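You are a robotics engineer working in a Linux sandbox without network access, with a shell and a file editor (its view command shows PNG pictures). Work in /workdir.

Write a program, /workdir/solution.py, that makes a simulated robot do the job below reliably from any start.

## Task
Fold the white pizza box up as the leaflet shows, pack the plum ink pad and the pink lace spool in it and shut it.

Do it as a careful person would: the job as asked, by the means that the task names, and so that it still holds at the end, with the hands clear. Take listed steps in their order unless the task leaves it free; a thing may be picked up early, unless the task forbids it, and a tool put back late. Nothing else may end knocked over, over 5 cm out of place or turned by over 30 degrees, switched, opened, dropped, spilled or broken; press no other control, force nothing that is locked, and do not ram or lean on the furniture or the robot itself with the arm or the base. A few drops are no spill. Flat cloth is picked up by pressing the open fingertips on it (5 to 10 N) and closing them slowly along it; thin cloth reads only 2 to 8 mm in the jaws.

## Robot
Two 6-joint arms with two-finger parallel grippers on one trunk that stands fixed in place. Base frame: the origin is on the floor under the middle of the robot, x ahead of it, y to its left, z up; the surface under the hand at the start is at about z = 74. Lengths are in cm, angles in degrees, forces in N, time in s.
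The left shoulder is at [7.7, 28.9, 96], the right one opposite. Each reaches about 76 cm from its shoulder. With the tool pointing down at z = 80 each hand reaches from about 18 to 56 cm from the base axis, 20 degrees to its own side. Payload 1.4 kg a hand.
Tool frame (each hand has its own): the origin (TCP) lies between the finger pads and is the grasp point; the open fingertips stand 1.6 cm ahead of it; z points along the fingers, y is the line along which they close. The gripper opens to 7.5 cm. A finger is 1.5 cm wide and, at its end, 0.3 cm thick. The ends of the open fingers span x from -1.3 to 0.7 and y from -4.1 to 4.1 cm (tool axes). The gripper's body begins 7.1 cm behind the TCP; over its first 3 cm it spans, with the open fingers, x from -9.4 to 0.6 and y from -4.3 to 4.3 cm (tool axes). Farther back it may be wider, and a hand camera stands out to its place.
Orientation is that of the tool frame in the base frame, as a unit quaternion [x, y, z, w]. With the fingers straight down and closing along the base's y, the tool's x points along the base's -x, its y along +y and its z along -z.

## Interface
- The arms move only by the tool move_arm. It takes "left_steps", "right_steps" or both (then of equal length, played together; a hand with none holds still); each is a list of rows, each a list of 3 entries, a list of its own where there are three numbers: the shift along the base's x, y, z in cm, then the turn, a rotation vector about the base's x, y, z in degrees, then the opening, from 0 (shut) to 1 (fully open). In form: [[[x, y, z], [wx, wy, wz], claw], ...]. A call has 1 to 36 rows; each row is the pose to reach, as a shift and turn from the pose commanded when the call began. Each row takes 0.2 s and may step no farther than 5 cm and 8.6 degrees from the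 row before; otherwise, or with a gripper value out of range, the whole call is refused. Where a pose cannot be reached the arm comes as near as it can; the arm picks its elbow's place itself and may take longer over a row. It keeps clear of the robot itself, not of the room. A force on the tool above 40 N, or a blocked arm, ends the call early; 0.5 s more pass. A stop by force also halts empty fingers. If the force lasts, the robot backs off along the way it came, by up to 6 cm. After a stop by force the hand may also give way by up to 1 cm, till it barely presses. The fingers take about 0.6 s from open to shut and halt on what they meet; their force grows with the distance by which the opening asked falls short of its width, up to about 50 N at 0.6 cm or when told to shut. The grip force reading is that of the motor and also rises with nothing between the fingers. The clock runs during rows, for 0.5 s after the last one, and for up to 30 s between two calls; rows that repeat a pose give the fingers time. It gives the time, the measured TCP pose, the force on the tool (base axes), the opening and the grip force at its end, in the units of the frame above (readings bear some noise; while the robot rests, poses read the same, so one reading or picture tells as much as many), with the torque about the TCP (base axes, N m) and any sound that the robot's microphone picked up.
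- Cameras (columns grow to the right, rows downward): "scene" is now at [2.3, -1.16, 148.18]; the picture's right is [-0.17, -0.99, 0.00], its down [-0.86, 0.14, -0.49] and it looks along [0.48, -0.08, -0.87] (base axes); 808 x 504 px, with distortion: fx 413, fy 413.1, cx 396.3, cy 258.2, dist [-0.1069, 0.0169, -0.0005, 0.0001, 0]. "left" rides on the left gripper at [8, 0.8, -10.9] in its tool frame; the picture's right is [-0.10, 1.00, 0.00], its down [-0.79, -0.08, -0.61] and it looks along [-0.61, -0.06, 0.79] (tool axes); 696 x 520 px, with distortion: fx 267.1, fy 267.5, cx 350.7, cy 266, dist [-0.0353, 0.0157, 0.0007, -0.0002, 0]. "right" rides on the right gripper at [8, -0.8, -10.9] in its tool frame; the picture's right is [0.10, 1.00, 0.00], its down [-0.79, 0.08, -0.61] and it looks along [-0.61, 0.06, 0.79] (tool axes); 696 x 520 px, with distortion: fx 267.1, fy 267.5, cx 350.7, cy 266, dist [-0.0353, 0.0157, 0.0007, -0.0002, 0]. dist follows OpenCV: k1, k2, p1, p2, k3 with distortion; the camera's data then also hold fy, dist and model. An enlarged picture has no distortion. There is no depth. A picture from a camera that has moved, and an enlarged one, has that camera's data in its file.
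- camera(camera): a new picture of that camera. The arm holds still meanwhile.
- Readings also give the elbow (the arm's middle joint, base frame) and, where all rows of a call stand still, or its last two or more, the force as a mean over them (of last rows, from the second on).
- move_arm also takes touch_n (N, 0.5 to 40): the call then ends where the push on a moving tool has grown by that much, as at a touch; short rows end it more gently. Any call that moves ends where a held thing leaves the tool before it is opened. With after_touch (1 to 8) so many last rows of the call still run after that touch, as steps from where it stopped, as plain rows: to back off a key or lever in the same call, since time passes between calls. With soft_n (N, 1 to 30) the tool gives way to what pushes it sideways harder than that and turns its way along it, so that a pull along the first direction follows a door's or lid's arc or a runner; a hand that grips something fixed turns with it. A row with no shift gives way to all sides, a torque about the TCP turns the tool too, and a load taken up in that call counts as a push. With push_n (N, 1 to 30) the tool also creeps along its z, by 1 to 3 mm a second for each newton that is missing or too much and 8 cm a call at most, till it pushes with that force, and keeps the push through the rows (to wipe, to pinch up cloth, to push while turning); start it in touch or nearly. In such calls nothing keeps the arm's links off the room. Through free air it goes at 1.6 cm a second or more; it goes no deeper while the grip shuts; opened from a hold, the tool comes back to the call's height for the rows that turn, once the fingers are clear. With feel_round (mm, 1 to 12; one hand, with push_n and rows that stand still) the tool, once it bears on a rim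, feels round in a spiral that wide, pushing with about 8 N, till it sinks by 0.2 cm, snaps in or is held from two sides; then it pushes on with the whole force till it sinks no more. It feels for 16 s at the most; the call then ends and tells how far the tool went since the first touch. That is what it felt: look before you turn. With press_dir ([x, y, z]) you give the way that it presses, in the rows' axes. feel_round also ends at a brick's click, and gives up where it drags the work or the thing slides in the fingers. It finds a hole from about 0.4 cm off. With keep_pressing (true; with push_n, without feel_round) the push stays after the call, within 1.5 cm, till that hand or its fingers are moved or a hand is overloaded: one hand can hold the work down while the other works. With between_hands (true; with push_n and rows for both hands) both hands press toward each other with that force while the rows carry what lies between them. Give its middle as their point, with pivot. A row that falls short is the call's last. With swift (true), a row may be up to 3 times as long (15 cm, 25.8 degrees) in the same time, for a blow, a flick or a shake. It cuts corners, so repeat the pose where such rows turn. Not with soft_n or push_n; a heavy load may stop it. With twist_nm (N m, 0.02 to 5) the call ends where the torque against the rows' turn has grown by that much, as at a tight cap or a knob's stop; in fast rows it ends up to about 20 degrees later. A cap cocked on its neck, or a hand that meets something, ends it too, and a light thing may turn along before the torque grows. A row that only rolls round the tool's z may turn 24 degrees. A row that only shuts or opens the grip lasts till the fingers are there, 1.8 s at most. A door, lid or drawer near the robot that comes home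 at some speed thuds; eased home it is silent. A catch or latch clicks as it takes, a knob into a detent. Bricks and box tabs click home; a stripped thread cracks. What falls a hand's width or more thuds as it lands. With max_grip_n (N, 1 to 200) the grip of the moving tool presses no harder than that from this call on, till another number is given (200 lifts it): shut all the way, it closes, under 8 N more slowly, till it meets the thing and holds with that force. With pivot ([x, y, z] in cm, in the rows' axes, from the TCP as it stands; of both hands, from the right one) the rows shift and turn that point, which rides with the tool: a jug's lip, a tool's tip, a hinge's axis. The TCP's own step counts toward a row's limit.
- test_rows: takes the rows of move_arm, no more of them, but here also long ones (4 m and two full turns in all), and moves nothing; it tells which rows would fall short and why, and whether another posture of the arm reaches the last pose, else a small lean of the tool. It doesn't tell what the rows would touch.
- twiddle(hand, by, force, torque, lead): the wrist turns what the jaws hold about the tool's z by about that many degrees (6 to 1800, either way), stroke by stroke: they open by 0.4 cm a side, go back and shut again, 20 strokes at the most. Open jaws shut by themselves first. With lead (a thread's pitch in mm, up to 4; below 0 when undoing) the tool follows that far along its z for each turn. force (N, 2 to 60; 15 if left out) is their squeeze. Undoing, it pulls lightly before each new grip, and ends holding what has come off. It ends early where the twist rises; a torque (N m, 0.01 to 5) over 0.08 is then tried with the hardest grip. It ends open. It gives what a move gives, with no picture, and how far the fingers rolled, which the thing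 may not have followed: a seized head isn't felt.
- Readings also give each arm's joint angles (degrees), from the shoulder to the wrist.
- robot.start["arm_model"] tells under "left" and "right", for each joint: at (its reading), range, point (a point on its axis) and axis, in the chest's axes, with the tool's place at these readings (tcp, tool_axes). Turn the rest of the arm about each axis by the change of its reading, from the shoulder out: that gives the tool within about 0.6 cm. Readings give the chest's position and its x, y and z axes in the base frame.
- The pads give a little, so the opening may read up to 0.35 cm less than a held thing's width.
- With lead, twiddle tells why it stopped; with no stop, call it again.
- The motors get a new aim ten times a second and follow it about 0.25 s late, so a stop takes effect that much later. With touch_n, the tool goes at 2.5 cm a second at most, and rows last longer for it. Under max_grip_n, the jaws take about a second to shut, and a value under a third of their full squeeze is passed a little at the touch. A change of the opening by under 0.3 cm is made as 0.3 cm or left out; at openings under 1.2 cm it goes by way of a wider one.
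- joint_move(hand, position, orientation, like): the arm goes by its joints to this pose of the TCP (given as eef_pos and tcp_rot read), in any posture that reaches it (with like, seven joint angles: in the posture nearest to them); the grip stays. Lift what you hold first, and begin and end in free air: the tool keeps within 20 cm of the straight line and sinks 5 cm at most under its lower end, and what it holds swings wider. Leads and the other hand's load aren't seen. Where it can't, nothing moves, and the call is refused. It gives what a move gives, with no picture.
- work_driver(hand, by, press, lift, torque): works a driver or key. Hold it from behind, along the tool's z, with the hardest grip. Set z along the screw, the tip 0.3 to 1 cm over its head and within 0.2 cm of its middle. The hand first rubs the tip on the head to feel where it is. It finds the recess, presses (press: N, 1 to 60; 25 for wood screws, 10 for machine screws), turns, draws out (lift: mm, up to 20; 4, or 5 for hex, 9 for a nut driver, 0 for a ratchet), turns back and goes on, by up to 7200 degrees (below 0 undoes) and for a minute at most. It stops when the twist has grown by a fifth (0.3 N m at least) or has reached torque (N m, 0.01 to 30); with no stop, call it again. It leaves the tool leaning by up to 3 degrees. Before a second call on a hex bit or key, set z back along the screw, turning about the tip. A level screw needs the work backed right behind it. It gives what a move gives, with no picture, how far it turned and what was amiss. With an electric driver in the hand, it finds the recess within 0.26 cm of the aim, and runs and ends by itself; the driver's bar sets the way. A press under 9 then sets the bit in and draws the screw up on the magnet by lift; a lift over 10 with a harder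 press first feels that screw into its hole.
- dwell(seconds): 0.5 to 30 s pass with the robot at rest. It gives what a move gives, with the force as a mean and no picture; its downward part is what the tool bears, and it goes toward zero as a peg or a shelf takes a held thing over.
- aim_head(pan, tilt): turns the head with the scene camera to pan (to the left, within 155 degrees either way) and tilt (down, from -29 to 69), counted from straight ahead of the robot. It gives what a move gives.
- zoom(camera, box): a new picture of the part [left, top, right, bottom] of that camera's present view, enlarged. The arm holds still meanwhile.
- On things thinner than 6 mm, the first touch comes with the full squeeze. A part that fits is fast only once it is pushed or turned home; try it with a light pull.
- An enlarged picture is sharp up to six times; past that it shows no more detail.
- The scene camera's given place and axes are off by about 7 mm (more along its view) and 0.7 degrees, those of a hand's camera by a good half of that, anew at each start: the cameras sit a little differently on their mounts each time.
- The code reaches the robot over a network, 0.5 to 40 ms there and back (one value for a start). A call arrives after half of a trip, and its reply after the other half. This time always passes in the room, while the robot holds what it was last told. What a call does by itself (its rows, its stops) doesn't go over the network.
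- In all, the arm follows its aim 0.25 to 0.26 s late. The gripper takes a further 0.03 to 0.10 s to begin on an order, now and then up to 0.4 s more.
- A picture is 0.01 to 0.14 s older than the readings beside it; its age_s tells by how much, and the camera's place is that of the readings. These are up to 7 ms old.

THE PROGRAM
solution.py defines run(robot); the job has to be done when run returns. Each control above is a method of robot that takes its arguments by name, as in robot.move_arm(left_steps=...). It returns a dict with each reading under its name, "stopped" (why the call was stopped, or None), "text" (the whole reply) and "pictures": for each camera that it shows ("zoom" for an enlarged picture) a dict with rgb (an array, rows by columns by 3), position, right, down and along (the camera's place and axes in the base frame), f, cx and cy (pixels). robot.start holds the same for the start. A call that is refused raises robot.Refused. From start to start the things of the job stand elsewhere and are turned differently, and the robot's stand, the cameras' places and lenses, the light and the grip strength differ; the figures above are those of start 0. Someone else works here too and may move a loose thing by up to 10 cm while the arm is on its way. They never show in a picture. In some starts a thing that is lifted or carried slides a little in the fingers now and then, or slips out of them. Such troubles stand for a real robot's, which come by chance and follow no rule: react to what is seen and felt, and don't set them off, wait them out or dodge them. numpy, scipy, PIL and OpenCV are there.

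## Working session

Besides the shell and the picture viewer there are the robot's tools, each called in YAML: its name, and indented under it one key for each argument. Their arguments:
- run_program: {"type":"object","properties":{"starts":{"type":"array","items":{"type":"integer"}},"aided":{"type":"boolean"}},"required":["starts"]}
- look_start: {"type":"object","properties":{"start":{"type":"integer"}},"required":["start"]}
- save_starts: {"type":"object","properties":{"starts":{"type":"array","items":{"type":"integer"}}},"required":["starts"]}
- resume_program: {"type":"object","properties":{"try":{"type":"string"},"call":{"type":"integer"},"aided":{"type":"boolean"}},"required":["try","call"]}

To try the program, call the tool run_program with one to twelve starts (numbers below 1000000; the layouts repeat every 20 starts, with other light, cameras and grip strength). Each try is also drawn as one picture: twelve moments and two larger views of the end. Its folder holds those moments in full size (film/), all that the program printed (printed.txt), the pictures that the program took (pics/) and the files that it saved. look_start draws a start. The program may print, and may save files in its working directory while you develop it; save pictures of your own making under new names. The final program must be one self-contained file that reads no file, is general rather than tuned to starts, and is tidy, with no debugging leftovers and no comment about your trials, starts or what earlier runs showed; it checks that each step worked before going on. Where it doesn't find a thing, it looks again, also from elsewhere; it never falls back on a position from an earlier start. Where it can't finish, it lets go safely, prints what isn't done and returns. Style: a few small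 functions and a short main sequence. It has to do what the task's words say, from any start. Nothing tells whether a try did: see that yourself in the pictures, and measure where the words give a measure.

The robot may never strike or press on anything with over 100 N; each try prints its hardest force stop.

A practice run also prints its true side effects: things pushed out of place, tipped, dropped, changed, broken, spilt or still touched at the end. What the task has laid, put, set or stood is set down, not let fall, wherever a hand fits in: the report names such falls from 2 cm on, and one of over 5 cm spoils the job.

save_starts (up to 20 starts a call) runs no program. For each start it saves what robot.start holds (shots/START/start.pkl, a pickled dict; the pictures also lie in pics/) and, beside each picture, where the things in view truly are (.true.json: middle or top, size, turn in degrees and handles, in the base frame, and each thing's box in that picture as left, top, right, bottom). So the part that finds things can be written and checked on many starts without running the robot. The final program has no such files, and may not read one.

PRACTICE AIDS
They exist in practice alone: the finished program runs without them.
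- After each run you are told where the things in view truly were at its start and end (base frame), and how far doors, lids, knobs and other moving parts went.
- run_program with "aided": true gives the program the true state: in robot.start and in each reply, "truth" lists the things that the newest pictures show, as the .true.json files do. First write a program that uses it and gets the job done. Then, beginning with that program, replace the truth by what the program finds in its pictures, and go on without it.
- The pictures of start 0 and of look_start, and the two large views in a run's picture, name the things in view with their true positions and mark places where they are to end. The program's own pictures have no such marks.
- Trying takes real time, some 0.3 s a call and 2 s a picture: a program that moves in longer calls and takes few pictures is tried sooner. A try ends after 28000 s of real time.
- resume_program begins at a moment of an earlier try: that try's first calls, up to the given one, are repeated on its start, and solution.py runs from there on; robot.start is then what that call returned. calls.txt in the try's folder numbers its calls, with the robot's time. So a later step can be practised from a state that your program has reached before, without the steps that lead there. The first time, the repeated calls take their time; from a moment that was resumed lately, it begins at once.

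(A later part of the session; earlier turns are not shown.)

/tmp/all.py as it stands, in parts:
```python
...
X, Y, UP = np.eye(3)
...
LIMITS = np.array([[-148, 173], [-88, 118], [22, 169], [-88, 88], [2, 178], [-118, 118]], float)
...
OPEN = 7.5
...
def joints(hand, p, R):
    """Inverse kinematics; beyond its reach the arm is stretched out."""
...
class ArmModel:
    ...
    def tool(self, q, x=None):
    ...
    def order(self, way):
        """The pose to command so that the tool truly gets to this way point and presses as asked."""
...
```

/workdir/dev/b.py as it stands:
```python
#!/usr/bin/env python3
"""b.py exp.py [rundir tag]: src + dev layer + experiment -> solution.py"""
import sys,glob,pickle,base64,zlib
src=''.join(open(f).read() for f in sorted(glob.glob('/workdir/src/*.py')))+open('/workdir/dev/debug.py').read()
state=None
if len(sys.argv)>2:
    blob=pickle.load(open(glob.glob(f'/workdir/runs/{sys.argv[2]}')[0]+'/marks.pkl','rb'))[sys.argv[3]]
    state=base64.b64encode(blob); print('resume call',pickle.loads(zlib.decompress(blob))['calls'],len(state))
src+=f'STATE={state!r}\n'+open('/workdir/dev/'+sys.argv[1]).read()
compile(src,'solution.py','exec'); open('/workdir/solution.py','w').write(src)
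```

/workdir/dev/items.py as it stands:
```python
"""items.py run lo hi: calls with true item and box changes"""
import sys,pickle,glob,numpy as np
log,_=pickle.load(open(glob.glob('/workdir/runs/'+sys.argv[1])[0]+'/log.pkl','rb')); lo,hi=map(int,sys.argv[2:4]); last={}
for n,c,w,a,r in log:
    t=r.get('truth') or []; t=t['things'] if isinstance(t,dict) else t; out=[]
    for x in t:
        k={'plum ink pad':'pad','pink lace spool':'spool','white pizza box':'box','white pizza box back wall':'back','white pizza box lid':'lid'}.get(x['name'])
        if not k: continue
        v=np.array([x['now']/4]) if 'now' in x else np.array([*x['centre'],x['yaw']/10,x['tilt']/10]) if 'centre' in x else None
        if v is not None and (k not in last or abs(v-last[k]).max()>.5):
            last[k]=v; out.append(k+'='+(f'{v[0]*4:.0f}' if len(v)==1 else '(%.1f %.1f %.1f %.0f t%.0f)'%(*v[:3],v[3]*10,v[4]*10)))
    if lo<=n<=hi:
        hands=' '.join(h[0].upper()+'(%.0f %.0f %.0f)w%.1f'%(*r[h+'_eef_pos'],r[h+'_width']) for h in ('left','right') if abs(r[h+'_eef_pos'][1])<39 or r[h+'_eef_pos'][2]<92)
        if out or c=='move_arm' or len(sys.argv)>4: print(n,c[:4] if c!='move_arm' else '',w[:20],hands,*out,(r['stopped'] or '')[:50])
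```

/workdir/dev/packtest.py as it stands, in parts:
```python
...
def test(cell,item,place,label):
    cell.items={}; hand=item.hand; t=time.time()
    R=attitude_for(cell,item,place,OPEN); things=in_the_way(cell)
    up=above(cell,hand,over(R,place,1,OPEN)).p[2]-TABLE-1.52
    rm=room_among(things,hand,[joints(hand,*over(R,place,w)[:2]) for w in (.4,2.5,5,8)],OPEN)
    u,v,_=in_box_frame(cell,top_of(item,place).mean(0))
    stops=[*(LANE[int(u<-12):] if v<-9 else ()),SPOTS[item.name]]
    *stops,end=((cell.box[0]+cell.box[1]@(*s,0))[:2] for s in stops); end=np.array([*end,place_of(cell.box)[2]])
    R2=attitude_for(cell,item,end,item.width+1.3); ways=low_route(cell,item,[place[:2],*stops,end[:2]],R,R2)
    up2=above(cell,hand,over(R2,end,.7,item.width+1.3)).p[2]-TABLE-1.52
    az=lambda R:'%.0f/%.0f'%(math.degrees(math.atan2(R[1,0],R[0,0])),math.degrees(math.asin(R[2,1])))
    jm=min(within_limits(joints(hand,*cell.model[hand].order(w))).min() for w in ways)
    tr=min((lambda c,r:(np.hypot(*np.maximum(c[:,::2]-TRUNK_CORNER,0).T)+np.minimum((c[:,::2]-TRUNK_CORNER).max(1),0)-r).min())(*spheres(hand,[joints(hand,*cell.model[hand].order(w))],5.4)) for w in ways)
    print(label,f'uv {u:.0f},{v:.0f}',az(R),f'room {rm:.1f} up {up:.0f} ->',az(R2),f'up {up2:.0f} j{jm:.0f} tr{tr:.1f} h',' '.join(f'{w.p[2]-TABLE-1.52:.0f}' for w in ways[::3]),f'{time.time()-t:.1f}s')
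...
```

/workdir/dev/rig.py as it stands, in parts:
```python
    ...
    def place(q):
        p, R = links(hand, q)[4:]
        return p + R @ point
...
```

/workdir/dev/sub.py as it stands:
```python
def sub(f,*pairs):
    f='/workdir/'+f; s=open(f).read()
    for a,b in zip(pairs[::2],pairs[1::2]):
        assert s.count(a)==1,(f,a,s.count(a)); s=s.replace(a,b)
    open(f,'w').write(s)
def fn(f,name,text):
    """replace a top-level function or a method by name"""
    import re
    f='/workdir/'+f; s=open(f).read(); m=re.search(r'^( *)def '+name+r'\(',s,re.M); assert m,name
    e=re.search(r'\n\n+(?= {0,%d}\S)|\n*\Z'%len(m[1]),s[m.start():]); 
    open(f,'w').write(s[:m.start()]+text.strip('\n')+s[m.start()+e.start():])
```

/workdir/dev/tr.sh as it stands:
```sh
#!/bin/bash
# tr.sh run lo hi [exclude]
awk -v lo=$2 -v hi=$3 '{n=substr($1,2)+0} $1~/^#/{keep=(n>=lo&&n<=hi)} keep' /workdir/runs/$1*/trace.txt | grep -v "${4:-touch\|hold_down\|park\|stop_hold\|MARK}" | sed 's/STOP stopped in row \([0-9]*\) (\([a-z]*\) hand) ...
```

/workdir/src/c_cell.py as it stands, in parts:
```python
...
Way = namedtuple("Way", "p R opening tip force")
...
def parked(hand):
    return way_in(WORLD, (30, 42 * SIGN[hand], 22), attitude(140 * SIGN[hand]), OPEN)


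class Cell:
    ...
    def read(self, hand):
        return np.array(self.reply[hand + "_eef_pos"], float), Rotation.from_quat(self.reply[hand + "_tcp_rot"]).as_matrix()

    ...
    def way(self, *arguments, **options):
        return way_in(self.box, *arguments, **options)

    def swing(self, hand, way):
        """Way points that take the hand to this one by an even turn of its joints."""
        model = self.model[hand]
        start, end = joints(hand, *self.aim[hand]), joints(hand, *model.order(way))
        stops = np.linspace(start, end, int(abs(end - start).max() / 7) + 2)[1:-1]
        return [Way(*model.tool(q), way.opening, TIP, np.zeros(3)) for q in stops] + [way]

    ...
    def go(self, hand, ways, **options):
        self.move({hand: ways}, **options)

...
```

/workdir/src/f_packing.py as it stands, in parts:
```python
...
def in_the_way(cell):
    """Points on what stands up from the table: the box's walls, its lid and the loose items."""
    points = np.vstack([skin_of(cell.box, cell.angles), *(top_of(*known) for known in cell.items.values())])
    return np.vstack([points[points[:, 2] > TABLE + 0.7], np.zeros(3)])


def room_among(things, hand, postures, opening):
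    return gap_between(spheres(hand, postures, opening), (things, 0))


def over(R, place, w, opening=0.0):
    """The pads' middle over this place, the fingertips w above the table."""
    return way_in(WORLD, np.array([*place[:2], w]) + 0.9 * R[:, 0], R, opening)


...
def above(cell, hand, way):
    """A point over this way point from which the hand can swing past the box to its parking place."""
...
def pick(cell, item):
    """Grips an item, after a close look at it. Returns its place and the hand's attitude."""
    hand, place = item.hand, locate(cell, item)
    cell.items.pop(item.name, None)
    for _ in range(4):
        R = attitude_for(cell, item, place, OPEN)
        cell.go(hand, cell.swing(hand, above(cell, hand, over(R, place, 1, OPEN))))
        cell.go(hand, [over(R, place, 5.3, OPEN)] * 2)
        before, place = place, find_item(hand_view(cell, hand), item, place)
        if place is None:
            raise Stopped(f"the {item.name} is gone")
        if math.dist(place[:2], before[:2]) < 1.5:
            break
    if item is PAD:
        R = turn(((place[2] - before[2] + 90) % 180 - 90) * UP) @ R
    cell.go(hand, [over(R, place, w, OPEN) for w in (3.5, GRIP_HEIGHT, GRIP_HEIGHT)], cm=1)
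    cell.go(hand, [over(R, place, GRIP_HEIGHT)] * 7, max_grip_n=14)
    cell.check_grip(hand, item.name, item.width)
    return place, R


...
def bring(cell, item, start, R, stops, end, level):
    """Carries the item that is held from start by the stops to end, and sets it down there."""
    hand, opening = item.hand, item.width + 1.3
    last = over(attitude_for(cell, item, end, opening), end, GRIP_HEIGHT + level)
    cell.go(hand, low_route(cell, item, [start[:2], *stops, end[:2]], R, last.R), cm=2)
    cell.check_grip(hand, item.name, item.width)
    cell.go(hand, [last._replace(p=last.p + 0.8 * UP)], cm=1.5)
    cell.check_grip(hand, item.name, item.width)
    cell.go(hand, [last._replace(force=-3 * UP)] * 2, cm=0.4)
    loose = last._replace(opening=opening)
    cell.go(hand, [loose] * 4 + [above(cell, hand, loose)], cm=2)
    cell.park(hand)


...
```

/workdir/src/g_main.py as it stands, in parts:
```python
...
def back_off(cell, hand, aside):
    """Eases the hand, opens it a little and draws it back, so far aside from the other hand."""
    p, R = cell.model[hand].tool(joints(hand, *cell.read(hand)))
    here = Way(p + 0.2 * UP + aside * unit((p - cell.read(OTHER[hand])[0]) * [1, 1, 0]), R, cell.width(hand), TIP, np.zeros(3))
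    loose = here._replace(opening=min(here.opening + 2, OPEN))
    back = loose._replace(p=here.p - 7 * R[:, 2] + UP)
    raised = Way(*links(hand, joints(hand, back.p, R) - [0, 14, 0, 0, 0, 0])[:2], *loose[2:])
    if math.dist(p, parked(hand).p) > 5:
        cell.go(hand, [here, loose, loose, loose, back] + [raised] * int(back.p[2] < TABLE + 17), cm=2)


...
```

```bash
cd /workdir; cat > /tmp/e1.py <<'EOF'
exec(open('/workdir/dev/sub.py').read())
sub('src/c_cell.py','''    def swing(self, hand, way):
        """Way points that take''','''    def in_reach(self, hand, way):
        """The way point, changed as far as the joints' ends call for."""
        model = self.model[hand]
        q = np.clip(joints(hand, *model.order(way)), LIMITS[:, 0] + 4, LIMITS[:, 1] - 4)
        return Way(*model.tool(q), *way[2:])

    def swing(self, hand, way):
        """Way points that take''')
fn('src/f_packing.py','above','''def way_up(cell, hand, way):
    """Way points up from this one to where the hand can swing past the box to its parking place."""
    things, rest, ways = in_the_way(cell), joints(hand, *parked(hand)[:2]), []
    for up in (7, 10, 13, 16, 20):
        ways.append(cell.in_reach(hand, way._replace(p=way.p + up * UP)))
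        if room_among(things, hand, np.linspace(joints(hand, *ways[-1][:2]), rest, 16), way.opening) > 2:
            break
    return ways
''')
sub('src/f_packing.py','''        cell.go(hand, cell.swing(hand, above(cell, hand, over(R, place, 1, OPEN))))
        cell.go(hand, [over(R, place, 5.3, OPEN)] * 2)
''','''        down = way_up(cell, hand, over(R, place, 1, OPEN))[::-1]
        cell.go(hand, cell.swing(hand, down[0]) + down + [over(R, place, 5.3, OPEN)] * 2)
''','[loose] * 4 + [above(cell, hand, loose)]','[loose] * 4 + way_up(cell, hand, loose)')
sub('src/g_main.py','back = loose._replace(p=here.p - 7 * R[:, 2] + UP)','back = cell.in_reach(hand, loose._replace(p=here.p - 7 * R[:, 2] + UP))',
 'joints(hand, back.p, R) - [0, 14','joints(hand, *back[:2]) - [0, 14')
sub('dev/packtest.py','above(cell,hand,over(R,place,1,OPEN))','way_up(cell,hand,over(R,place,1,OPEN))[-1]','above(cell,hand,over(R2,end,.7,item.width+1.3))','way_up(cell,hand,over(R2,end,.7,item.width+1.3))[-1]')
EOF
python3 /tmp/e1.py; timeout 500 python3 dev/packtest.py; dev/tr.sh 095_start44 126 161 | cut -c1-200; python3 dev/items.py 095_start44 406 448
```

```text
094_start32 [42.48  6.75  0.68] 34.3 12.299999999999997
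[42.48  6.75  0.68] {'table': np.float64(1.8782498263902285), 'things': np.float64(3.137260926503753), 'joints': np.float64(3.830791087257055), 'trunk': np.float64(2.7465135302505477), 'arms': 9.0}
spool uv 10,-57 -120/-5 room 23.3 up 8 -> -90/0 up 14 j19 tr4.0 h 4 4 4 4 4 4 4 4 6 6 6 6 6 6 6 6 7 7 7 0.6s
spool uv -13,-47 -90/0 room 15.2 up 8 -> -90/0 up 14 j15 tr3.9 h 4 4 4 4 5 5 5 6 6 6 5 7 7 6 0.5s
spool uv 2,-37 -90/0 room 5.3 up 8 -> -90/0 up 14 j19 tr4.5 h 4 4 4 4 5 6 6 6 6 6 6 6 7 7 7 0.4s
spool uv -16,-22 -90/0 room 1.1 up 14 -> -90/0 up 14 j19 tr5.3 h 6 6 6 6 6 7 7 7 0.4s
spool uv -16,-10 -90/0 room 1.3 up 21 -> -90/0 up 14 j19 tr5.9 h 6 6 5 7 7 6 0.5s
spool uv -13,-4 -180/0 room 1.0 up 21 -> -90/0 up 14 j18 tr9.1 h 7 7 7 0.4s
spool uv -6,-4 -90/0 room 0.9 up 17 -> -90/0 up 14 j19 tr16.6 h 7 6 0.4s
spool uv -6,-5 -90/0 room 0.9 up 17 -> -90/0 up 14 j19 tr16.7 h 7 6 0.4s
pad uv -10,36 90/0 room 19.0 up 8 -> 91/0 up 8 j14 tr11.8 h 4 4 4 4 4 4 7 7 7 0.2s
pad uv 10,36 -120/0 room 20.9 up 8 -> 91/0 up 8 j17 tr24.1 h 4 4 4 4 4 4 7 7 7 0.2s
pad uv 3,16 100/0 room 1.6 up 8 -> 91/0 up 8 j25 tr24.7 h 4 7 7 7 0.2s
pad uv 3,12 90/0 room 0.7 up 8 -> 91/0 up 8 j26 tr24.7 h 7 7 7 0.2s
pad uv 3,4 90/5 room 0.5 up 8 -> 91/0 up 8 j26 tr24.2 h 7 7 0.2s
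pad uv 6,2 90/0 room 1.0 up 8 -> 91/0 up 8 j17 tr24.7 h 7 7 0.2s
092_start21 [42.42  6.43  8.  ] 26.3 14.399999999999999
[42.36  1.06  9.42] {'table': np.float64(3.7968569779994845), 'things': np.float64(1.2331205606460571), 'joints': np.float64(4.0410958839151885), 'trunk': np.float64(1.2086121495565536), 'arms': 9.0}
spool uv 2,-52 -120/0 room 17.5 up 8 -> -90/0 up 14 j23 tr2.7 h 4 4 4 4 4 4 4 4 8 5 4 5 5 6 7 7 7 0.5s
spool uv -19,-38 -120/0 room 9.6 up 8 -> -90/0 up 14 j26 tr2.5 h 4 4 4 4 5 5 5 5 6 7 7 6 0.4s
spool uv -2,-31 -180/0 room 1.2 up 11 -> -90/0 up 14 j32 tr3.8 h 4 4 4 4 4 8 11 9 5 5 6 7 7 7 0.5s
spool uv -16,-22 -60/0 room 1.4 up 11 -> -90/0 up 14 j23 tr1.2 h 4 4 5 5 6 7 7 7 0.4s
spool uv -16,-10 -90/0 room 0.9 up 14 -> -90/0 up 14 j33 tr3.2 h 5 5 5 7 7 6 0.4s
spool uv -13,-4 -30/0 room 0.9 up 14 -> -90/0 up 14 j22 tr3.0 h 7 7 7 0.4s
spool uv -6,-4 -90/0 room 0.6 up 14 -> -90/0 up 14 j33 tr13.9 h 7 6 0.3s
spool uv -6,-5 -90/0 room 0.6 up 14 -> -90/0 up 14 j33 tr14.0 h 7 6 0.3s
pad uv -3,43 -90/0 room 26.5 up 8 -> 99/0 up 8 j22 tr8.3 h 4 4 4 4 4 4 4 7 7 7 0.3s
pad uv 16,40 -120/0 room 25.2 up 8 -> 99/0 up 8 j22 tr20.4 h 4 4 4 4 4 4 4 7 7 7 0.3s
pad uv 3,16 100/0 room 2.2 up 8 -> 99/0 up 8 j23 tr19.1 h 4 7 7 7 0.2s
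pad uv 3,12 90/0 room 0.4 up 8 -> 99/0 up 8 j23 tr19.7 h 7 7 7 0.2s
pad uv 3,4 90/0 room 0.5 up 8 -> 99/0 up 8 j23 tr21.0 h 7 7 0.2s
pad uv 6,2 90/0 room 0.7 up 8 -> 99/0 up 8 j18 tr21.0 h 7 7 0.2s
#126 look [38.5 4.1 3.4] [-0.9 0.7 0.4] fit 1.00 far=0 near=8
== crease the near side #81-126 at [39 4 3.] near=8 
#128 look [38.5 4.1 3.4] [-0.9 0.7 0.4] fit 1.00
#131 lift_edge<crease_side R[-11.36 -4.48 3.04]|2 w6.0 [39.4 3.4 3 0 ] F[ 1 4.7 -8.5]
#137 lift_edge<crease_side R[-11.36 -4.62 1.86]|15 w6.0 [39.5 3.4 3 0 ] F[ 1.4 3.8 -10.4]
#138 lift_edge<crease_side R[-9.94 -4.66 1.95]|12 w6.1 [39.5 3.4 3 0 ] F[10.3 2.9 -8 ]
#139 lift_edge<crease_side [41.8 3.7 2 41 ] far=41 near=54 back=13 lid=6 fw=5 F[ 2.8 -1.4 -0 ]
#141 lift_edge<crease_side L[9.93 -3.57 1.72]|7 w0.0 [39.5 3.5 3 2 ] far=2 near=27 back=0 lid=-0 fw=1 F[-0.6 -2.8 4.5]
#146 look [38.6 4.3 2.6] [-0.9 0.8 -0.4] fit 1.00 near=26 far=9
== crease the far side #126-146 at [39 4 3.] far=9 NOT DONE
#148 look [38.6 4.3 2.6] [-0.9 0.8 -0.4] fit 1.00
#151 lift_edge<crease_side R[-10.79 -4.53 3.49]|2 w6.0 [39.5 3.5 3 3 ] F[ 0.1 2.1 -3.3]
#152 lift_edge<crease_side R[-10.7 -4.51 2.53]|2 w6.0 [39.5 3.5 3 2 ] F[ 0.7 3.6 -6.3]
#153 lift_edge<crease_side R[-8.56 -4.11 3.03]|6 w6.1 [39.7 3.7 2 0 ] far=-0 near=42 F[ 9.8 3.6 -7.4]
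#154 lift_edge<crease_side [42.6 3.8 1 47 ] far=47 near=44 nbe=3 back=5 lid=11 fw=24 F[ 3.6 -1.5 -0.9]
#156 lift_edge<crease_side L[9.8 -3.67 1.7 ]|8 w0.0 [39.9 3.7 1 12 ] far=12 near=31 nbe=1 back=0 lid=-0 fw=11 F[-0.5 -2.1 3.7]
#161 look [38.8 4.5 1.6] [-0.9 0.8 0.6] fit 1.00 near=31 far=16
== crease the far side #146-161 at [39 4 2.] far=16 
407  pinch_wall<carry<mak L(42 14 77)w0.9 
408  carry<make_room<stow L(43 13 77)w0.9 box=(43.9 5.6 74.1 -179 t0) 
410  release_wall<stow L(43 13 85)w3.0 
411  park<release_wall<st  
414  pick<pack<stow L(49 42 84)w7.5 
415  pick<pack<stow L(50 42 81)w7.5 
417  pick<pack<stow L(50 42 76)w7.5 
418  pick<pack<stow L(50 42 76)w5.0 
419  bring<pack<stow L(47 8 83)w5.0 pad=(46.9 7.7 80.9 -89 t1) 
420  bring<pack<stow L(47 8 77)w5.0 pad=(46.7 7.8 75.7 -89 t0) 
421  bring<pack<stow L(47 8 77)w5.0 
422  bring<pack<stow L(47 8 83)w6.3 pad=(46.7 7.9 75.1 -89 t0) 
423  park<bring<pack<stow  
429  pick<pack<stow R(53 -42 83)w7.5 
430  pick<pack<stow R(53 -42 80)w7.5 
432  pick<pack<stow R(53 -42 76)w7.5 
433  pick<pack<stow R(53 -42 76)w5.3 
434  bring<pack<stow R(28 -9 81)w5.3 spool=(28.1 -8.4 80.2 -79 t1) 
435  bring<pack<stow R(42 1 82)w5.3 spool=(41.5 1.7 80.7 -100 t1) 
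436  bring<pack<stow R(42 1 77)w5.3 spool=(41.4 1.7 76.0 -100 t0) 
437  bring<pack<stow R(41 1 76)w5.3 spool=(41.5 1.7 75.2 -100 t0) 
438  bring<pack<stow R(42 1 88)w6.7 
439  back_off<withdraw R(41 1 89)w7.5 
440  park<withdraw  
442  park<withdraw  
```

```bash
cd /workdir; python3 dev/b.py x8.py; cp -r src bak/src_096
```

```text
(no output)
```

run_program:
  starts: [48,33,35,57]
  aided: true

```text
start 48: the program ran to its end; ended at 1438 s after 559 calls; force stops 0; side effects: kit ink was dropped, not set down; plum ink pad was let fall 6 cm into its place; picture: runs/096_start48/film.png
truly, at the start (base frame, cm): white pizza box middle [46.8, 3.1, 74.1], turned 160.0 degrees; plum ink pad middle [40.2, 26.7, 74.8], turned -59.0 degrees; white pizza box inside top [46.7, 3.0, 74.3], turned 160.0 degrees; pink lace spool middle [42.3, -35.1, 74.9], turned -94.0 degrees; white pizza box right lid wing middle [30.4, -12.7, 74.1], turned to 0.0 degrees (shut 90.0, open 0.0); white pizza box right back ear middle [32.9, -2.8, 74.1], turned to 0.0 degrees (shut 90.0, open 0.0); white pizza box lid middle [39.9, -15.8, 74.1], turned to 0.0 degrees (shut 90.0, open 0.0); white pizza box back wall middle [43.2, -6.6, 74.1], turned to -0.0 degrees (shut 90.0, open 0.0); white pizza box lid flap middle [36.7, -24.6, 74.1], turned to 0.0 degrees (shut 90.0, open 0.0); white pizza box right side middle [36.4, 6.9, 74.1], turned to 0.0 degrees (shut 90.0, open 0.0); white pizza box left lid wing middle [49.2, -19.5, 74.1], turned to 0.0 degrees (shut 90.0, open 0.0); white pizza box left back ear middle [53.6, -10.3, 74.1], turned to 0.0 degrees (shut 90.0, open 0.0); white pizza box left side middle [57.2, -0.7, 74.1], turned to 0.0 degrees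 (shut 90.0, open 0.0); white pizza box right front ear middle [40.0, 16.8, 74.1], turned to -0.0 degrees (shut 90.0, open 0.0); white pizza box front wall middle [50.3, 12.8, 74.1], turned to -0.0 degrees (shut 90.0, open 0.0); pink t-shirt middle [61.5, 50.7, 76.2], its own corners (two of the hem, then the upper outer ends) [[63.8, 45.6, 74.3], [60.9, 51.1, 74.2], [67.7, 53.9, 74.1], [50.0, 46.3, 74.1]], the middle of its top edge [58.0, 55.2, 74.2], 22% lying open
truly, at the end (base frame, cm): white pizza box middle [41.2, 5.2, 74.1], turned -179.0 degrees; plum ink pad middle [42.7, 5.3, 75.1], turned 90.0 degrees; white pizza box wall top middle [41.0, 12.8, 79.0], turned to 86.5 degrees (shut 90.0, open 0.0); white pizza box front wall middle [41.0, 13.1, 76.6], turned to 89.4 degrees (shut 90.0, open 0.0); white pizza box inner wall middle [41.0, 12.4, 76.6], turned to 92.6 degrees (shut 90.0, open 0.0); white pizza box lid flap middle [41.0, 12.0, 76.3], turned to 84.7 degrees (shut 90.0, open 0.0); pink t-shirt middle [61.5, 50.7, 76.2], its own corners (two of the hem, then the upper outer ends) [[63.8, 45.6, 74.3], [60.9, 51.1, 74.2], [67.7, 53.9, 74.1], [50.0, 46.3, 74.1]], the middle of its top edge [58.0, 55.2, 74.2], 22% lying open; white pizza box right side middle [32.6, 5.0, 76.6], turned to 91.5 degrees (shut 90.0, open 0.0); white pizza box right lid wing middle [33.1, 4.5, 76.8], turned to 92.5 degrees (shut 90.0, open 0.0); white pizza box lid middle [41.2, 4.5, 78.6], turned to 95.0 degrees (shut 90.0, open 0.0)
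truly, parts that move: white pizza box right lid wing turns from 90 (shut) to 0 (open) degrees: 0 at the start, 0 to 155.4 on the way, 92.5 at the end; white pizza box right back ear turns from 90 (shut) to 0 (open) degrees: 0 at the start, -70.7 to 152.1 on the way, 89.5 at the end; white pizza box lid turns from 90 (shut) to 0 (open) degrees: 0 at the start, -0.4 to 95 on the way, 95 at the end; white pizza box back wall turns from 90 (shut) to 0 (open) degrees: -0 at the start, -1.9 to 90.6 on the way, 87.6 at the end; white pizza box lid flap turns from 90 (shut) to 0 (open) degrees: 0 at the start, -7.9 to 113.4 on the way, 84.7 at the end; white pizza box right side turns from 90 (shut) to 0 (open) degrees: 0 at the start, 0 to 158.3 on the way, 91.5 at the end; white pizza box left lid wing turns from 90 (shut) to 0 (open) degrees: 0 at the start, 0 to 152.5 on the way, 90.9 at the end; white pizza box left back ear turns from 90 (shut) to 0 (open) degrees: 0 at the start, -75.7 to 153.9 on the way, 90.1 at the end
ALL DONE 559

start 33: the program ran to its end; ended at 1706 s after 662 calls; force stops 2, the hardest at 40 N; side effects: none; picture: runs/096_start33/film.png
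truly, at the start (base frame, cm): white pizza box middle [42.5, -7.5, 74.1], turned -163.0 degrees; plum ink pad middle [46.6, 20.8, 74.8], turned -114.0 degrees; white pizza box inside top [42.6, -7.7, 74.3], turned -163.0 degrees; pink lace spool middle [49.4, -49.7, 74.9], turned -99.0 degrees; white pizza box right front ear middle [29.0, -0.6, 74.1], turned to -0.0 degrees (shut 90.0, open 0.0); white pizza box inner wall middle [38.0, 7.6, 74.1], turned to 0.0 degrees (shut 90.0, open 0.0); white pizza box wall top middle [38.8, 5.0, 74.1], turned to -0.0 degrees (shut 90.0, open 0.0); white pizza box front wall middle [39.6, 2.4, 74.1], turned to -0.0 degrees (shut 90.0, open 0.0); white pizza box right side middle [31.9, -10.7, 74.1], turned to 0.0 degrees (shut 90.0, open 0.0); white pizza box left front ear middle [50.1, 5.7, 74.1], turned to -0.0 degrees (shut 90.0, open 0.0); white pizza box right back ear middle [34.9, -20.5, 74.1], turned to 0.0 degrees (shut 90.0, open 0.0); white pizza box left side middle [53.2, -4.3, 74.1], turned to 0.0 degrees (shut 90.0, open 0.0); white pizza box right lid wing middle [38.8, -29.9, 74.1], turned to 0.0 degrees (shut 90.0, open 0.0); white pizza box back wall middle [45.5, -17.4, 74.1], turned to -0.0 degrees (shut 90.0, open 0.0); white pizza box lid flap middle [51.0, -35.7, 74.1], turned to 0.0 degrees (shut 90.0, open 0.0); white pizza box left back ear middle [56.1, -14.2, 74.1], turned to 0.0 degrees (shut 90.0, open 0.0)
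truly, at the end (base frame, cm): white pizza box middle [51.3, -2.0, 74.1], turned -169.0 degrees; plum ink pad middle [53.7, 0.6, 75.1], turned -79.0 degrees; white pizza box inside top [51.4, -2.2, 74.3], turned -169.0 degrees; pink lace spool middle [49.5, -6.8, 75.2], turned -81.0 degrees; white pizza box right lid wing middle [44.9, -11.2, 85.0], turned to 91.9 degrees (shut 90.0, open 0.0); white pizza box lid middle [53.2, -11.5, 85.1], turned to 52.1 degrees (shut 90.0, open 0.0); white pizza box lid flap middle [52.7, -8.8, 93.8], turned to 28.8 degrees (shut 90.0, open 0.0); white pizza box right back ear middle [47.0, -10.7, 76.5], turned to 88.7 degrees (shut 90.0, open 0.0); pink t-shirt middle [66.5, 40.7, 76.2], its own corners (two of the hem, then the upper outer ends) [[68.8, 35.6, 74.3], [65.9, 41.1, 74.2], [72.7, 43.9, 74.1], [55.0, 36.3, 74.1]], the middle of its top edge [63.0, 45.2, 74.2], 22% lying open; white pizza box back wall middle [53.2, -11.4, 76.0], turned to 49.0 degrees (shut 90.0, open 0.0); white pizza box right side middle [42.9, -3.7, 76.6], turned to 90.9 degrees (shut 90.0, open 0.0); white pizza box right front ear middle [44.3, 4.3, 76.5], turned to 89.6 degrees (shut 90.0, open 0.0); white pizza box wall top middle [49.8, 5.4, 79.0], turned to 84.7 degrees (shut 90.0, open 0.0)
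truly, parts that move: white pizza box right front ear turns from 90 (shut) to 0 (open) degrees: -0 at the start, -74.3 to 152.5 on the way, 89.6 at the end; white pizza box inner wall turns from 90 (shut) to 0 (open) degrees: 0 at the start, 0 to 110.3 on the way, 94.4 at the end; white pizza box wall top turns from 90 (shut) to 0 (open) degrees: -0 at the start, -0.1 to 98 on the way, 84.7 at the end; white pizza box front wall turns from 90 (shut) to 0 (open) degrees: -0 at the start, -0.7 to 91.4 on the way, 89.4 at the end; white pizza box right side turns from 90 (shut) to 0 (open) degrees: 0 at the start, 0 to 159.5 on the way, 90.9 at the end; white pizza box left front ear turns from 90 (shut) to 0 (open) degrees: -0 at the start, -74.8 to 153.2 on the way, 89.6 at the end; white pizza box right back ear turns from 90 (shut) to 0 (open) degrees: 0 at the start, -74.2 to 152.1 on the way, 88.7 at the end; white pizza box left side turns from 90 (shut) to 0 (open) degrees: 0 at the start, 0 to 159.6 on the way, 90.9 at the end
UNFINISHED fold the flap in 662

start 35: the program ran to its end; ended at 1346 s after 525 calls; force stops 1, the hardest at 40 N; side effects: none; picture: runs/096_start35/film.png
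truly, at the start (base frame, cm): white pizza box middle [26.8, 3.4, 74.1], turned -161.0 degrees; plum ink pad middle [32.6, 37.9, 74.8], turned -57.0 degrees; white pizza box inside top [26.9, 3.3, 74.3], turned -161.0 degrees; pink lace spool middle [37.7, -35.1, 74.9], turned -106.0 degrees; white pizza box left front ear middle [33.9, 16.9, 74.1], turned to -0.0 degrees (shut 90.0, open 0.0); white pizza box lid middle [33.3, -15.6, 74.1], turned to 0.0 degrees (shut 90.0, open 0.0); white pizza box back wall middle [30.2, -6.3, 74.1], turned to -0.0 degrees (shut 90.0, open 0.0); white pizza box left side middle [37.3, 7.0, 74.1], turned to 0.0 degrees (shut 90.0, open 0.0); white pizza box right lid wing middle [23.9, -19.2, 74.1], turned to 0.0 degrees (shut 90.0, open 0.0); white pizza box right back ear middle [19.7, -9.9, 74.1], turned to 0.0 degrees (shut 90.0, open 0.0); white pizza box left lid wing middle [42.9, -12.7, 74.1], turned to 0.0 degrees (shut 90.0, open 0.0); white pizza box front wall middle [23.5, 13.2, 74.1], turned to -0.0 degrees (shut 90.0, open 0.0); white pizza box wall top middle [22.6, 15.8, 74.1], turned to -0.0 degrees (shut 90.0, open 0.0); white pizza box left back ear middle [40.6, -2.7, 74.1], turned to 0.0 degrees (shut 90.0, open 0.0); white pizza box lid flap middle [36.4, -24.5, 74.1], turned to 0.0 degrees (shut 90.0, open 0.0); white pizza box inner wall middle [21.7, 18.3, 74.1], turned to 0.0 degrees (shut 90.0, open 0.0)
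truly, at the end (base frame, cm): white pizza box middle [46.2, 1.4, 74.2], turned 168.0 degrees; plum ink pad middle [32.6, 37.9, 74.8], turned -57.0 degrees; white pizza box inside top [46.2, 1.2, 74.3], turned 168.0 degrees; pink lace spool middle [37.7, -35.1, 74.9], turned -106.0 degrees; white pizza box lid flap middle [40.3, -27.5, 74.2], turned to 0.2 degrees (shut 90.0, open 0.0); pink t-shirt middle [51.5, 55.7, 76.2], its own corners (two of the hem, then the upper outer ends) [[53.8, 50.6, 74.3], [50.9, 56.1, 74.2], [57.7, 58.9, 74.1], [40.0, 51.3, 74.1]], the middle of its top edge [48.0, 60.2, 74.2], 22% lying open; white pizza box right lid wing middle [32.3, -16.6, 74.2], turned to 1.1 degrees (shut 90.0, open 0.0); white pizza box lid middle [42.2, -18.3, 74.1], turned to -0.0 degrees (shut 90.0, open 0.0); white pizza box left lid wing middle [51.9, -20.7, 74.4], turned to 7.0 degrees (shut 90.0, open 0.0); white pizza box wall top middle [48.4, 12.0, 78.3], turned to 39.1 degrees (shut 90.0, open 0.0); white pizza box right front ear middle [42.2, 10.0, 76.5], turned to 89.2 degrees (shut 90.0, open 0.0); white pizza box inner wall middle [48.0, 9.9, 79.6], turned to 64.7 degrees (shut 90.0, open 0.0); white pizza box front wall middle [48.1, 10.6, 76.1], turned to 52.2 degrees (shut 90.0, open 0.0); white pizza box back wall middle [44.1, -8.7, 74.2], turned to 0.0 degrees (shut 90.0, open 0.0); white pizza box right back ear middle [38.9, -4.9, 76.5], turned to 89.0 degrees (shut 90.0, open 0.0); white pizza box right side middle [37.8, 3.1, 76.6], turned to 91.7 degrees (shut 90.0, open 0.0)
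truly, parts that move: white pizza box left front ear turns from 90 (shut) to 0 (open) degrees: -0 at the start, -71.8 to 153.6 on the way, 89.3 at the end; white pizza box lid turns from 90 (shut) to 0 (open) degrees: 0 at the start, -0.3 to 11.9 on the way, -0 at the end; white pizza box back wall turns from 90 (shut) to 0 (open) degrees: -0 at the start, -1 to 13 on the way, 0 at the end; white pizza box left side turns from 90 (shut) to 0 (open) degrees: 0 at the start, 0 to 158.7 on the way, 91.8 at the end; white pizza box right lid wing turns from 90 (shut) to 0 (open) degrees: 0 at the start, 0 to 4.5 on the way, 1.1 at the end; white pizza box right back ear turns from 90 (shut) to 0 (open) degrees: 0 at the start, -66.9 to 151.9 on the way, 89 at the end; white pizza box left lid wing turns from 90 (shut) to 0 (open) degrees: 0 at the start, 0 to 21.9 on the way, 7 at the end; white pizza box front wall turns from 90 (shut) to 0 (open) degrees: -0 at the start, -1.9 to 91.4 on the way, 52.2 at the end
UNFINISHED lock the inner wall 525

start 57: the program ran to its end; ended at 1361 s after 518 calls; force stops 2, the hardest at 40 N; side effects: kit ink was dropped, not set down; plum ink pad was let fall 5 cm into its place; picture: runs/096_start57/film.png
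truly, at the start (base frame, cm): white pizza box middle [36.2, 5.1, 74.1], turned 178.0 degrees; plum ink pad middle [47.3, 34.3, 74.8], turned -69.0 degrees; white pizza box inside top [36.2, 4.9, 74.3], turned 178.0 degrees; pink lace spool middle [47.8, -30.7, 74.9], turned -83.0 degrees; white pizza box back wall middle [35.8, -5.2, 74.1], turned to -0.0 degrees (shut 90.0, open 0.0); white pizza box lid middle [35.4, -15.0, 74.1], turned to 0.0 degrees (shut 90.0, open 0.0); white pizza box right back ear middle [24.8, -4.8, 74.1], turned to 0.0 degrees (shut 90.0, open 0.0); white pizza box right lid wing middle [25.4, -15.0, 74.1], turned to 0.0 degrees (shut 90.0, open 0.0); white pizza box left back ear middle [46.9, -5.6, 74.1], turned to 0.0 degrees (shut 90.0, open 0.0); white pizza box left lid wing middle [45.5, -15.7, 74.1], turned to 0.0 degrees (shut 90.0, open 0.0); white pizza box right side middle [25.1, 5.5, 74.1], turned to 0.0 degrees (shut 90.0, open 0.0); white pizza box lid flap middle [35.1, -24.4, 74.1], turned to 0.0 degrees (shut 90.0, open 0.0); white pizza box left side middle [47.3, 4.7, 74.1], turned to 0.0 degrees (shut 90.0, open 0.0); white pizza box front wall middle [36.6, 15.4, 74.1], turned to -0.0 degrees (shut 90.0, open 0.0); white pizza box right front ear middle [25.5, 16.0, 74.1], turned to -0.0 degrees (shut 90.0, open 0.0); white pizza box wall top middle [36.7, 18.1, 74.1], turned to -0.0 degrees (shut 90.0, open 0.0)
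truly, at the end (base frame, cm): white pizza box middle [41.4, 7.4, 74.1], turned -179.0 degrees; plum ink pad middle [44.0, 10.8, 75.1], turned -88.0 degrees; white pizza box wall top middle [41.2, 15.0, 79.0], turned to 87.2 degrees (shut 90.0, open 0.0); white pizza box front wall middle [41.2, 15.3, 76.6], turned to 89.4 degrees (shut 90.0, open 0.0); white pizza box lid flap middle [41.2, 14.2, 78.0], turned to 89.7 degrees (shut 90.0, open 0.0); white pizza box inner wall middle [41.2, 14.6, 76.6], turned to 92.0 degrees (shut 90.0, open 0.0); pink t-shirt middle [61.5, 55.7, 76.2], its own corners (two of the hem, then the upper outer ends) [[63.8, 50.6, 74.3], [60.9, 56.1, 74.2], [67.7, 58.9, 74.1], [50.0, 51.3, 74.1]], the middle of its top edge [58.0, 60.2, 74.2], 22% lying open; white pizza box right lid wing middle [33.3, 6.9, 77.7], turned to 92.3 degrees (shut 90.0, open 0.0); white pizza box right side middle [32.8, 7.2, 76.6], turned to 91.5 degrees (shut 90.0, open 0.0); white pizza box lid middle [41.4, 6.6, 79.5], turned to 88.9 degrees (shut 90.0, open 0.0); white pizza box left lid wing middle [49.5, 7.3, 77.7], turned to 91.6 degrees (shut 90.0, open 0.0); white pizza box left side middle [50.0, 7.6, 76.6], turned to 91.5 degrees (shut 90.0, open 0.0)
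truly, parts that move: white pizza box back wall turns from 90 (shut) to 0 (open) degrees: -0 at the start, -2.9 to 90.6 on the way, 87 at the end; white pizza box lid turns from 90 (shut) to 0 (open) degrees: 0 at the start, -0.3 to 88.9 on the way, 88.9 at the end; white pizza box right back ear turns from 90 (shut) to 0 (open) degrees: 0 at the start, -76.5 to 152.6 on the way, 90.7 at the end; white pizza box right lid wing turns from 90 (shut) to 0 (open) degrees: 0 at the start, 0 to 155.1 on the way, 92.3 at the end; white pizza box left back ear turns from 90 (shut) to 0 (open) degrees: 0 at the start, -69.3 to 152.1 on the way, 90.7 at the end; white pizza box left lid wing turns from 90 (shut) to 0 (open) degrees: 0 at the start, 0 to 153.9 on the way, 91.6 at the end; white pizza box right side turns from 90 (shut) to 0 (open) degrees: 0 at the start, 0 to 160.2 on the way, 91.5 at the end; white pizza box lid flap turns from 90 (shut) to 0 (open) degrees: 0 at the start, -8.3 to 103.7 on the way, 89.7 at the end
ALL DONE 518
```

```bash
cd /workdir; for r in runs/096_start33 runs/096_start35; do echo $r; grep "==\|Stopped\|STOP" $r/trace.txt | grep -v "left the tool" | cut -c1-190 | tail -n +6; done
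```

```text
runs/096_start33
== crease the near side #80-115 at [40. 2. 8.] near=9 
== crease the far side #115-135 at [40. 2. 7.] far=11 
== UPSET [-5. -7. 11.]
Stopped: the box has been moved
== bend the far side #135-142 at [40. 2. 7.] far=11 NOT DONE
== bend the far side #142-157 at [40. 2. 7.] far=57 
== stand the far side up #157-181 at [40. 2. 7.] far=94 
== UPSET [-4. -1. -8.]
Stopped: the box has been moved
== stand the near side up #181-188 at [40. 2. 7.] near=27 NOT DONE
== stand the near side up #188-210 at [40. 2. 8.] near=94 
== UPSET [-3. 7. 18.]
Stopped: the box has been moved
== fold the far front ear in #210-217 at [40. 2. 7.] ffe=-41/-42 NOT DONE
== fold the far front ear in #217-235 at [40. 2. 7.] ffe=91/90 
== fold the near front ear in #235-252 at [40. 2. 8.] nfe=91/90 
== UPSET [3. 5. 10.]
Stopped: the box has been moved
== fold the far back ear in #252-259 at [40. 2. 8.] fbe=-43 NOT DONE
== fold the far back ear in #259-276 at [40. 2. 8.] fbe=92 
== fold the near back ear in #276-292 at [40. 2. 8.] nbe=91/90 
== UPSET [-3. -2. -1.]
Stopped: the box has been moved
== lift the front #292-299 at [40. 2. 8.] front=0/0 inner=0/0 NOT DONE
== lift the front #299-318 at [40. 2. 7.] front=0/1 inner=12/14 
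== UPSET [-3. -2. 16.]
Stopped: the box has been moved
== raise the front wall #318-325 at [40. 2. 7.] front=1/1 inner=14/14 NOT DONE
== raise the front wall #325-339 at [40. 2. 7.] front=49/52 inner=26/16 
== lock the inner wall #339-364 at [41. 2. 7.] front=89/89 
== UPSET [0. 4. -2.]
Stopped: the box has been moved
== raise the back wall #364-372 at [41. 2. 7.] back=0/0 lid=0/-0 NOT DONE
== raise the back wall #372-389 at [39. 4. -6.] back=43/42 lid=-2/0 
== fold the near wing in #389-400 at [47. 12. -3.] nw=93/93 
== fold the far wing in #400-411 at [42. 10. -11.] fw=91 
== fold the flap in #411-421 at [40. 8. -6.] flap=62 
== DROP left 9 25 [46.2 29.8 79.2]
Stopped: the plum ink pad is not in the fingers
== pack the plum ink pad #421-451
== DROP right 14 54 [35.4 -34.6 79.2]
Stopped: the pink lace spool is not in the fingers
== pack the pink lace spool #451-484
== pack the plum ink pad #484-486
== shut the lid #486-503 at [44. 6. 1.] back=20 lid=90/54 NOT DONE
#526 fold_flap<upset STOP ['right hand out of reach, approached as far as the arm can: row 22 (row 22: the arm would meet the other arm; short by 1.2 cm and 2.0 degrees)']
Stopped: out of reach, approached as far as the arm can: row 22 (row 
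#527 back_off<withdraw<upset STOP ['right hand out of reach, approached as far as the arm can: row 2 (row 2: the arm would meet the other arm; short by 1.1 cm and 3.0 degrees)']
Stopped: out of reach, approached as far as the arm can: row 2 (row 2
== fold the flap in #503-533 at [46. 1. 13.] flap=22/28 NOT DONE
#544 fold_flap<upset STOP ['right hand out of reach, approached as far as the arm can: row 18 (row 18: the arm would meet the other arm; short by 2.8 cm and 3.0 degrees)']
Stopped: out of reach, approached as far as the arm can: row 18 (row 
== fold the flap in #533-551 at [50. -5. 15.] flap=20/28 NOT DONE
#566 fold_flap<upset STOP ['right hand out of reach, approached as far as the arm can: row 20 (row 20: the arm would meet the other arm; short by 1.7 cm and 2.0 degrees)']
Stopped: out of reach, approached as far as the arm can: row 20 (row 
#567 back_off<withdraw<upset STOP stopped in row 6 (left hand): the arm was blocked (forearm on the other arm); the commanded pose is now the me []
Stopped: stopped in row 6 (left hand): the arm was blocked (forearm o
== fold the flap in #551-573 at [50. -4. 11.] flap=16/28 NOT DONE
#604 fold_flap<upset STOP stopped in row 28 (right hand): the force on the tool passed its limit at 40 N (the readings are from after th ['right hand out of reach, approached as far as the a
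Stopped: stopped in row 28 (right hand): the force on the tool passed
#605 back_off<withdraw<upset STOP stopped in row 2 (right hand): the force on the tool passed its limit at 40 N (the readings are from after the []
Stopped: stopped in row 2 (right hand): the force on the tool passed 
== fold the flap in #573-613 at [54. 0. 4.] flap=39/29 NOT DONE
== raise the back wall #613-638 at [50. 14. -45.] back=51/52 lid=-12/54 
#653 fold_flap<upset STOP ['right hand out of reach, approached as far as the arm can: row 24 (row 24: the arm would meet the other arm; short by 1.9 cm and 2.0 degrees)']
Stopped: out of reach, approached as far as the arm can: row 24 (row 
#654 back_off<withdraw<upset STOP stopped in row 6 (left hand): the arm was blocked (forearm on the other arm); the commanded pose is now the me ['right hand out of reach, approached as far 
Stopped: stopped in row 6 (left hand): the arm was blocked (forearm o
== fold the flap in #638-660 at [51. -1. 11.] flap=39/29 NOT DONE
runs/096_start35
== crease the near side #69-102 at [36. 5. 13.] near=6 
== crease the far side #102-120 at [36. 5. 11.] far=8 NOT DONE
== crease the far side #120-135 at [36. 5. 11.] far=15/18 
== bend the far side #135-148 at [36. 5. 11.] far=53/53 
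== UPSET [-5. -5. -14.]
Stopped: the box has been moved
== stand the far side up #148-155 at [36. 5. 11.] far=53/53 NOT DONE
== stand the far side up #155-178 at [36. 5. 11.] far=94/94 
#183 raise_side<upset STOP ["right hand out of reach, approached as far as the arm can: row 25 (row 25: the arm would meet the robot's body; short by 1.3 cm and 0.0 degrees)"]
Stopped: out of reach, approached as far as the arm can: row 25 (row 
== stand the near side up #178-190 at [36. 5. 11.] near=30 NOT DONE
== stand the near side up #190-218 at [40. 6. 1.] near=91/92 
== UPSET [-7. 4. -12.]
Stopped: the box has been moved
== fold the far front ear in #218-225 at [40. 6. 1.] ffe=-39/-40 NOT DONE
== fold the far front ear in #225-242 at [40. 6. 1.] ffe=90/91 
== UPSET [-0. -5. -11.]
Stopped: the box has been moved
== fold the near front ear in #242-249 at [40. 6. 1.] nfe=-34/-32 NOT DONE
== fold the near front ear in #249-265 at [40. 6. 1.] nfe=92/90 
== fold the far back ear in #265-289 at [40. 5. -4.] fbe=90 
== fold the near back ear in #289-305 at [40. 5. -4.] nbe=91 
== UPSET [-3. -3. -5.]
Stopped: the box has been moved
== lift the front #305-312 at [40. 5. -4.] front=-1/0 inner=2/0 NOT DONE
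== lift the front #312-330 at [40. 4. -4.] front=-1/0 inner=18/13 
== raise the front wall #330-344 at [40. 4. -4.] front=48/52 inner=27/15 
== UPSET [-2. -10. -18.]
Stopped: the box has been moved
== lock the inner wall #344-351 at [40. 4. -4.] front=48/52 NOT DONE
#372 press<roll_front<upset STOP stopped in row 20 (left hand): the force on the tool passed its limit at 40 N (the readings are from after the []
Stopped: stopped in row 20 (left hand): the force on the tool passed 
== lock the inner wall #351-379 at [45. 1. -11.] front=67/53 NOT DONE
#420 roll_front<upset STOP ['left hand out of reach, approached as far as the arm can: row 6 (row 6: joint 4 at its end (1 is at the shoulder); short by 2.6 cm and 6.0 degrees)']
Stopped: out of reach, approached as far as the arm can: row 6 (row 6
== lock the inner wall #379-427 at [46. 1. -11.] front=68/52 NOT DONE
#468 roll_front<upset STOP ['left hand out of reach, approached as far as the arm can: row 5 (row 5: joint 4 at its end (1 is at the shoulder); short by 0.6 cm and 2.0 degrees)']
Stopped: out of reach, approached as far as the arm can: row 5 (row 5
== lock the inner wall #427-475 at [46. 1. -11.] front=68/52 NOT DONE
#516 roll_front<upset STOP ['left hand out of reach, approached as far as the arm can: row 5 (row 5: joint 4 at its end (1 is at the shoulder); short by 0.9 cm and 2.0 degrees)']
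Stopped: out of reach, approached as far as the arm can: row 5 (row 5
== lock the inner wall #475-523 at [46. 1. -12.] front=68/52 NOT DONE
```

```bash
cd /workdir; for r in runs/096_start48 runs/096_start57; do echo $r; grep "==\|Stopped\|STOP" $r/trace.txt | grep -v "left the tool" | cut -c1-190 | tail -n +6 | grep -v "ear in #\|UPSET"; done
```

```text
runs/096_start48
== crease the near side #80-155 at [39. 8. -2.] near=8/8 
Stopped: the box has been moved
== crease the far side #155-163 at [39. 8. -2.] far=-1 NOT DONE
== crease the far side #163-181 at [40. 8. -4.] far=11 
== bend the far side #181-194 at [40. 8. -4.] far=55/56 
Stopped: the box has been moved
== stand the far side up #194-202 at [40. 8. -4.] far=55/56 NOT DONE
== stand the far side up #202-225 at [40. 9. -4.] far=95/95 
== stand the near side up #225-246 at [40. 8. -4.] near=14/60 NOT DONE
== bend the near side #246-259 at [40. 8. -4.] near=64/64 
== stand the near side up #259-279 at [40. 8. -4.] near=93/94 
Stopped: the box has been moved
== lift the front #359-378 at [39. 5. -1.] front=0/-0 inner=12/10 
== raise the front wall #378-392 at [39. 5. -1.] front=48/52 inner=25/12 
== lock the inner wall #392-428 at [40. 3. 9.] front=89/89 
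== raise the back wall #428-446 at [39. 5. -5.] back=41/42 lid=1/0 
== fold the near wing in #446-457 at [46. 11. -5.] nw=91/93 
== fold the far wing in #457-468 at [40. 10. -15.] fw=92 
== fold the flap in #468-478 at [40. 7. -5.] flap=54 
== DROP left 21 26 [44.3 12.8 82.2]
Stopped: the plum ink pad is not in the fingers
== pack the plum ink pad #478-496
== DROP right 28 45 [26.4 -6.3 81.8]
Stopped: the pink lace spool is not in the fingers
== pack the pink lace spool #496-531
== pack the plum ink pad #531-533
== shut the lid #533-559 at [41. 6. 2.] back=88 lid=95/95 
runs/096_start57
== crease the near side #80-100 at [35. 4. -2.] near=8 
== crease the far side #100-133 at [39. 6. 2.] far=12 
== bend the far side #133-146 at [39. 6. 2.] far=54 
== stand the far side up #146-171 at [39. 6. 2.] far=94 
== stand the near side up #171-190 at [39. 6. 2.] near=87/87 NOT DONE
== stand the near side up #190-212 at [39. 6. 2.] near=96/96 
Stopped: the box has been moved
Stopped: the box has been moved
== lift the front #291-298 at [38. 5. 5.] front=0/0 inner=-1/0 NOT DONE
== lift the front #298-315 at [38. 5. 4.] front=0/0 inner=15/13 
== raise the front wall #315-329 at [38. 5. 4.] front=48/51 inner=26/14 
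Stopped: the box has been moved
== lock the inner wall #329-336 at [38. 5. 4.] front=48/51 NOT DONE
== lock the inner wall #336-369 at [40. 3. 10.] front=90/89 
Stopped: the box has been moved
== raise the back wall #369-376 at [40. 3. 10.] back=-1/0 lid=1/-0 NOT DONE
== raise the back wall #376-393 at [39. 5. -6.] back=43/42 lid=3/4 
== fold the near wing in #393-404 at [46. 9. -6.] nw=93/93 
== fold the far wing in #404-415 at [41. 9. -14.] fw=92 
== fold the flap in #415-425 at [40. 7. -4.] flap=59 
== DROP left 22 25 [44.6 9.7 82.2]
Stopped: the plum ink pad is not in the fingers
== pack the plum ink pad #425-443
== DROP right 37 47 [27.7 0.5 80.9]
Stopped: the pink lace spool is not in the fingers
== pack the pink lace spool #443-481
== pack the plum ink pad #481-483
#484 pinch_wall<carry<make_room STOP stopped in row 24 (left hand): the force on the tool passed its limit at 40 N (the readings are from after the []
Stopped: stopped in row 24 (left hand): the force on the tool passed 
#487 back_off<withdraw<upset STOP stopped in row 8 (left hand): the force on the tool passed its limit at 40 N (the readings are from after the []
Stopped: stopped in row 8 (left hand): the force on the tool passed i
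== shut the lid #483-491 at [48. 2. 8.] back=36/39 lid=8/4 NOT DONE
== shut the lid #491-518 at [40. 6. 1.] back=88 lid=90/89 
```

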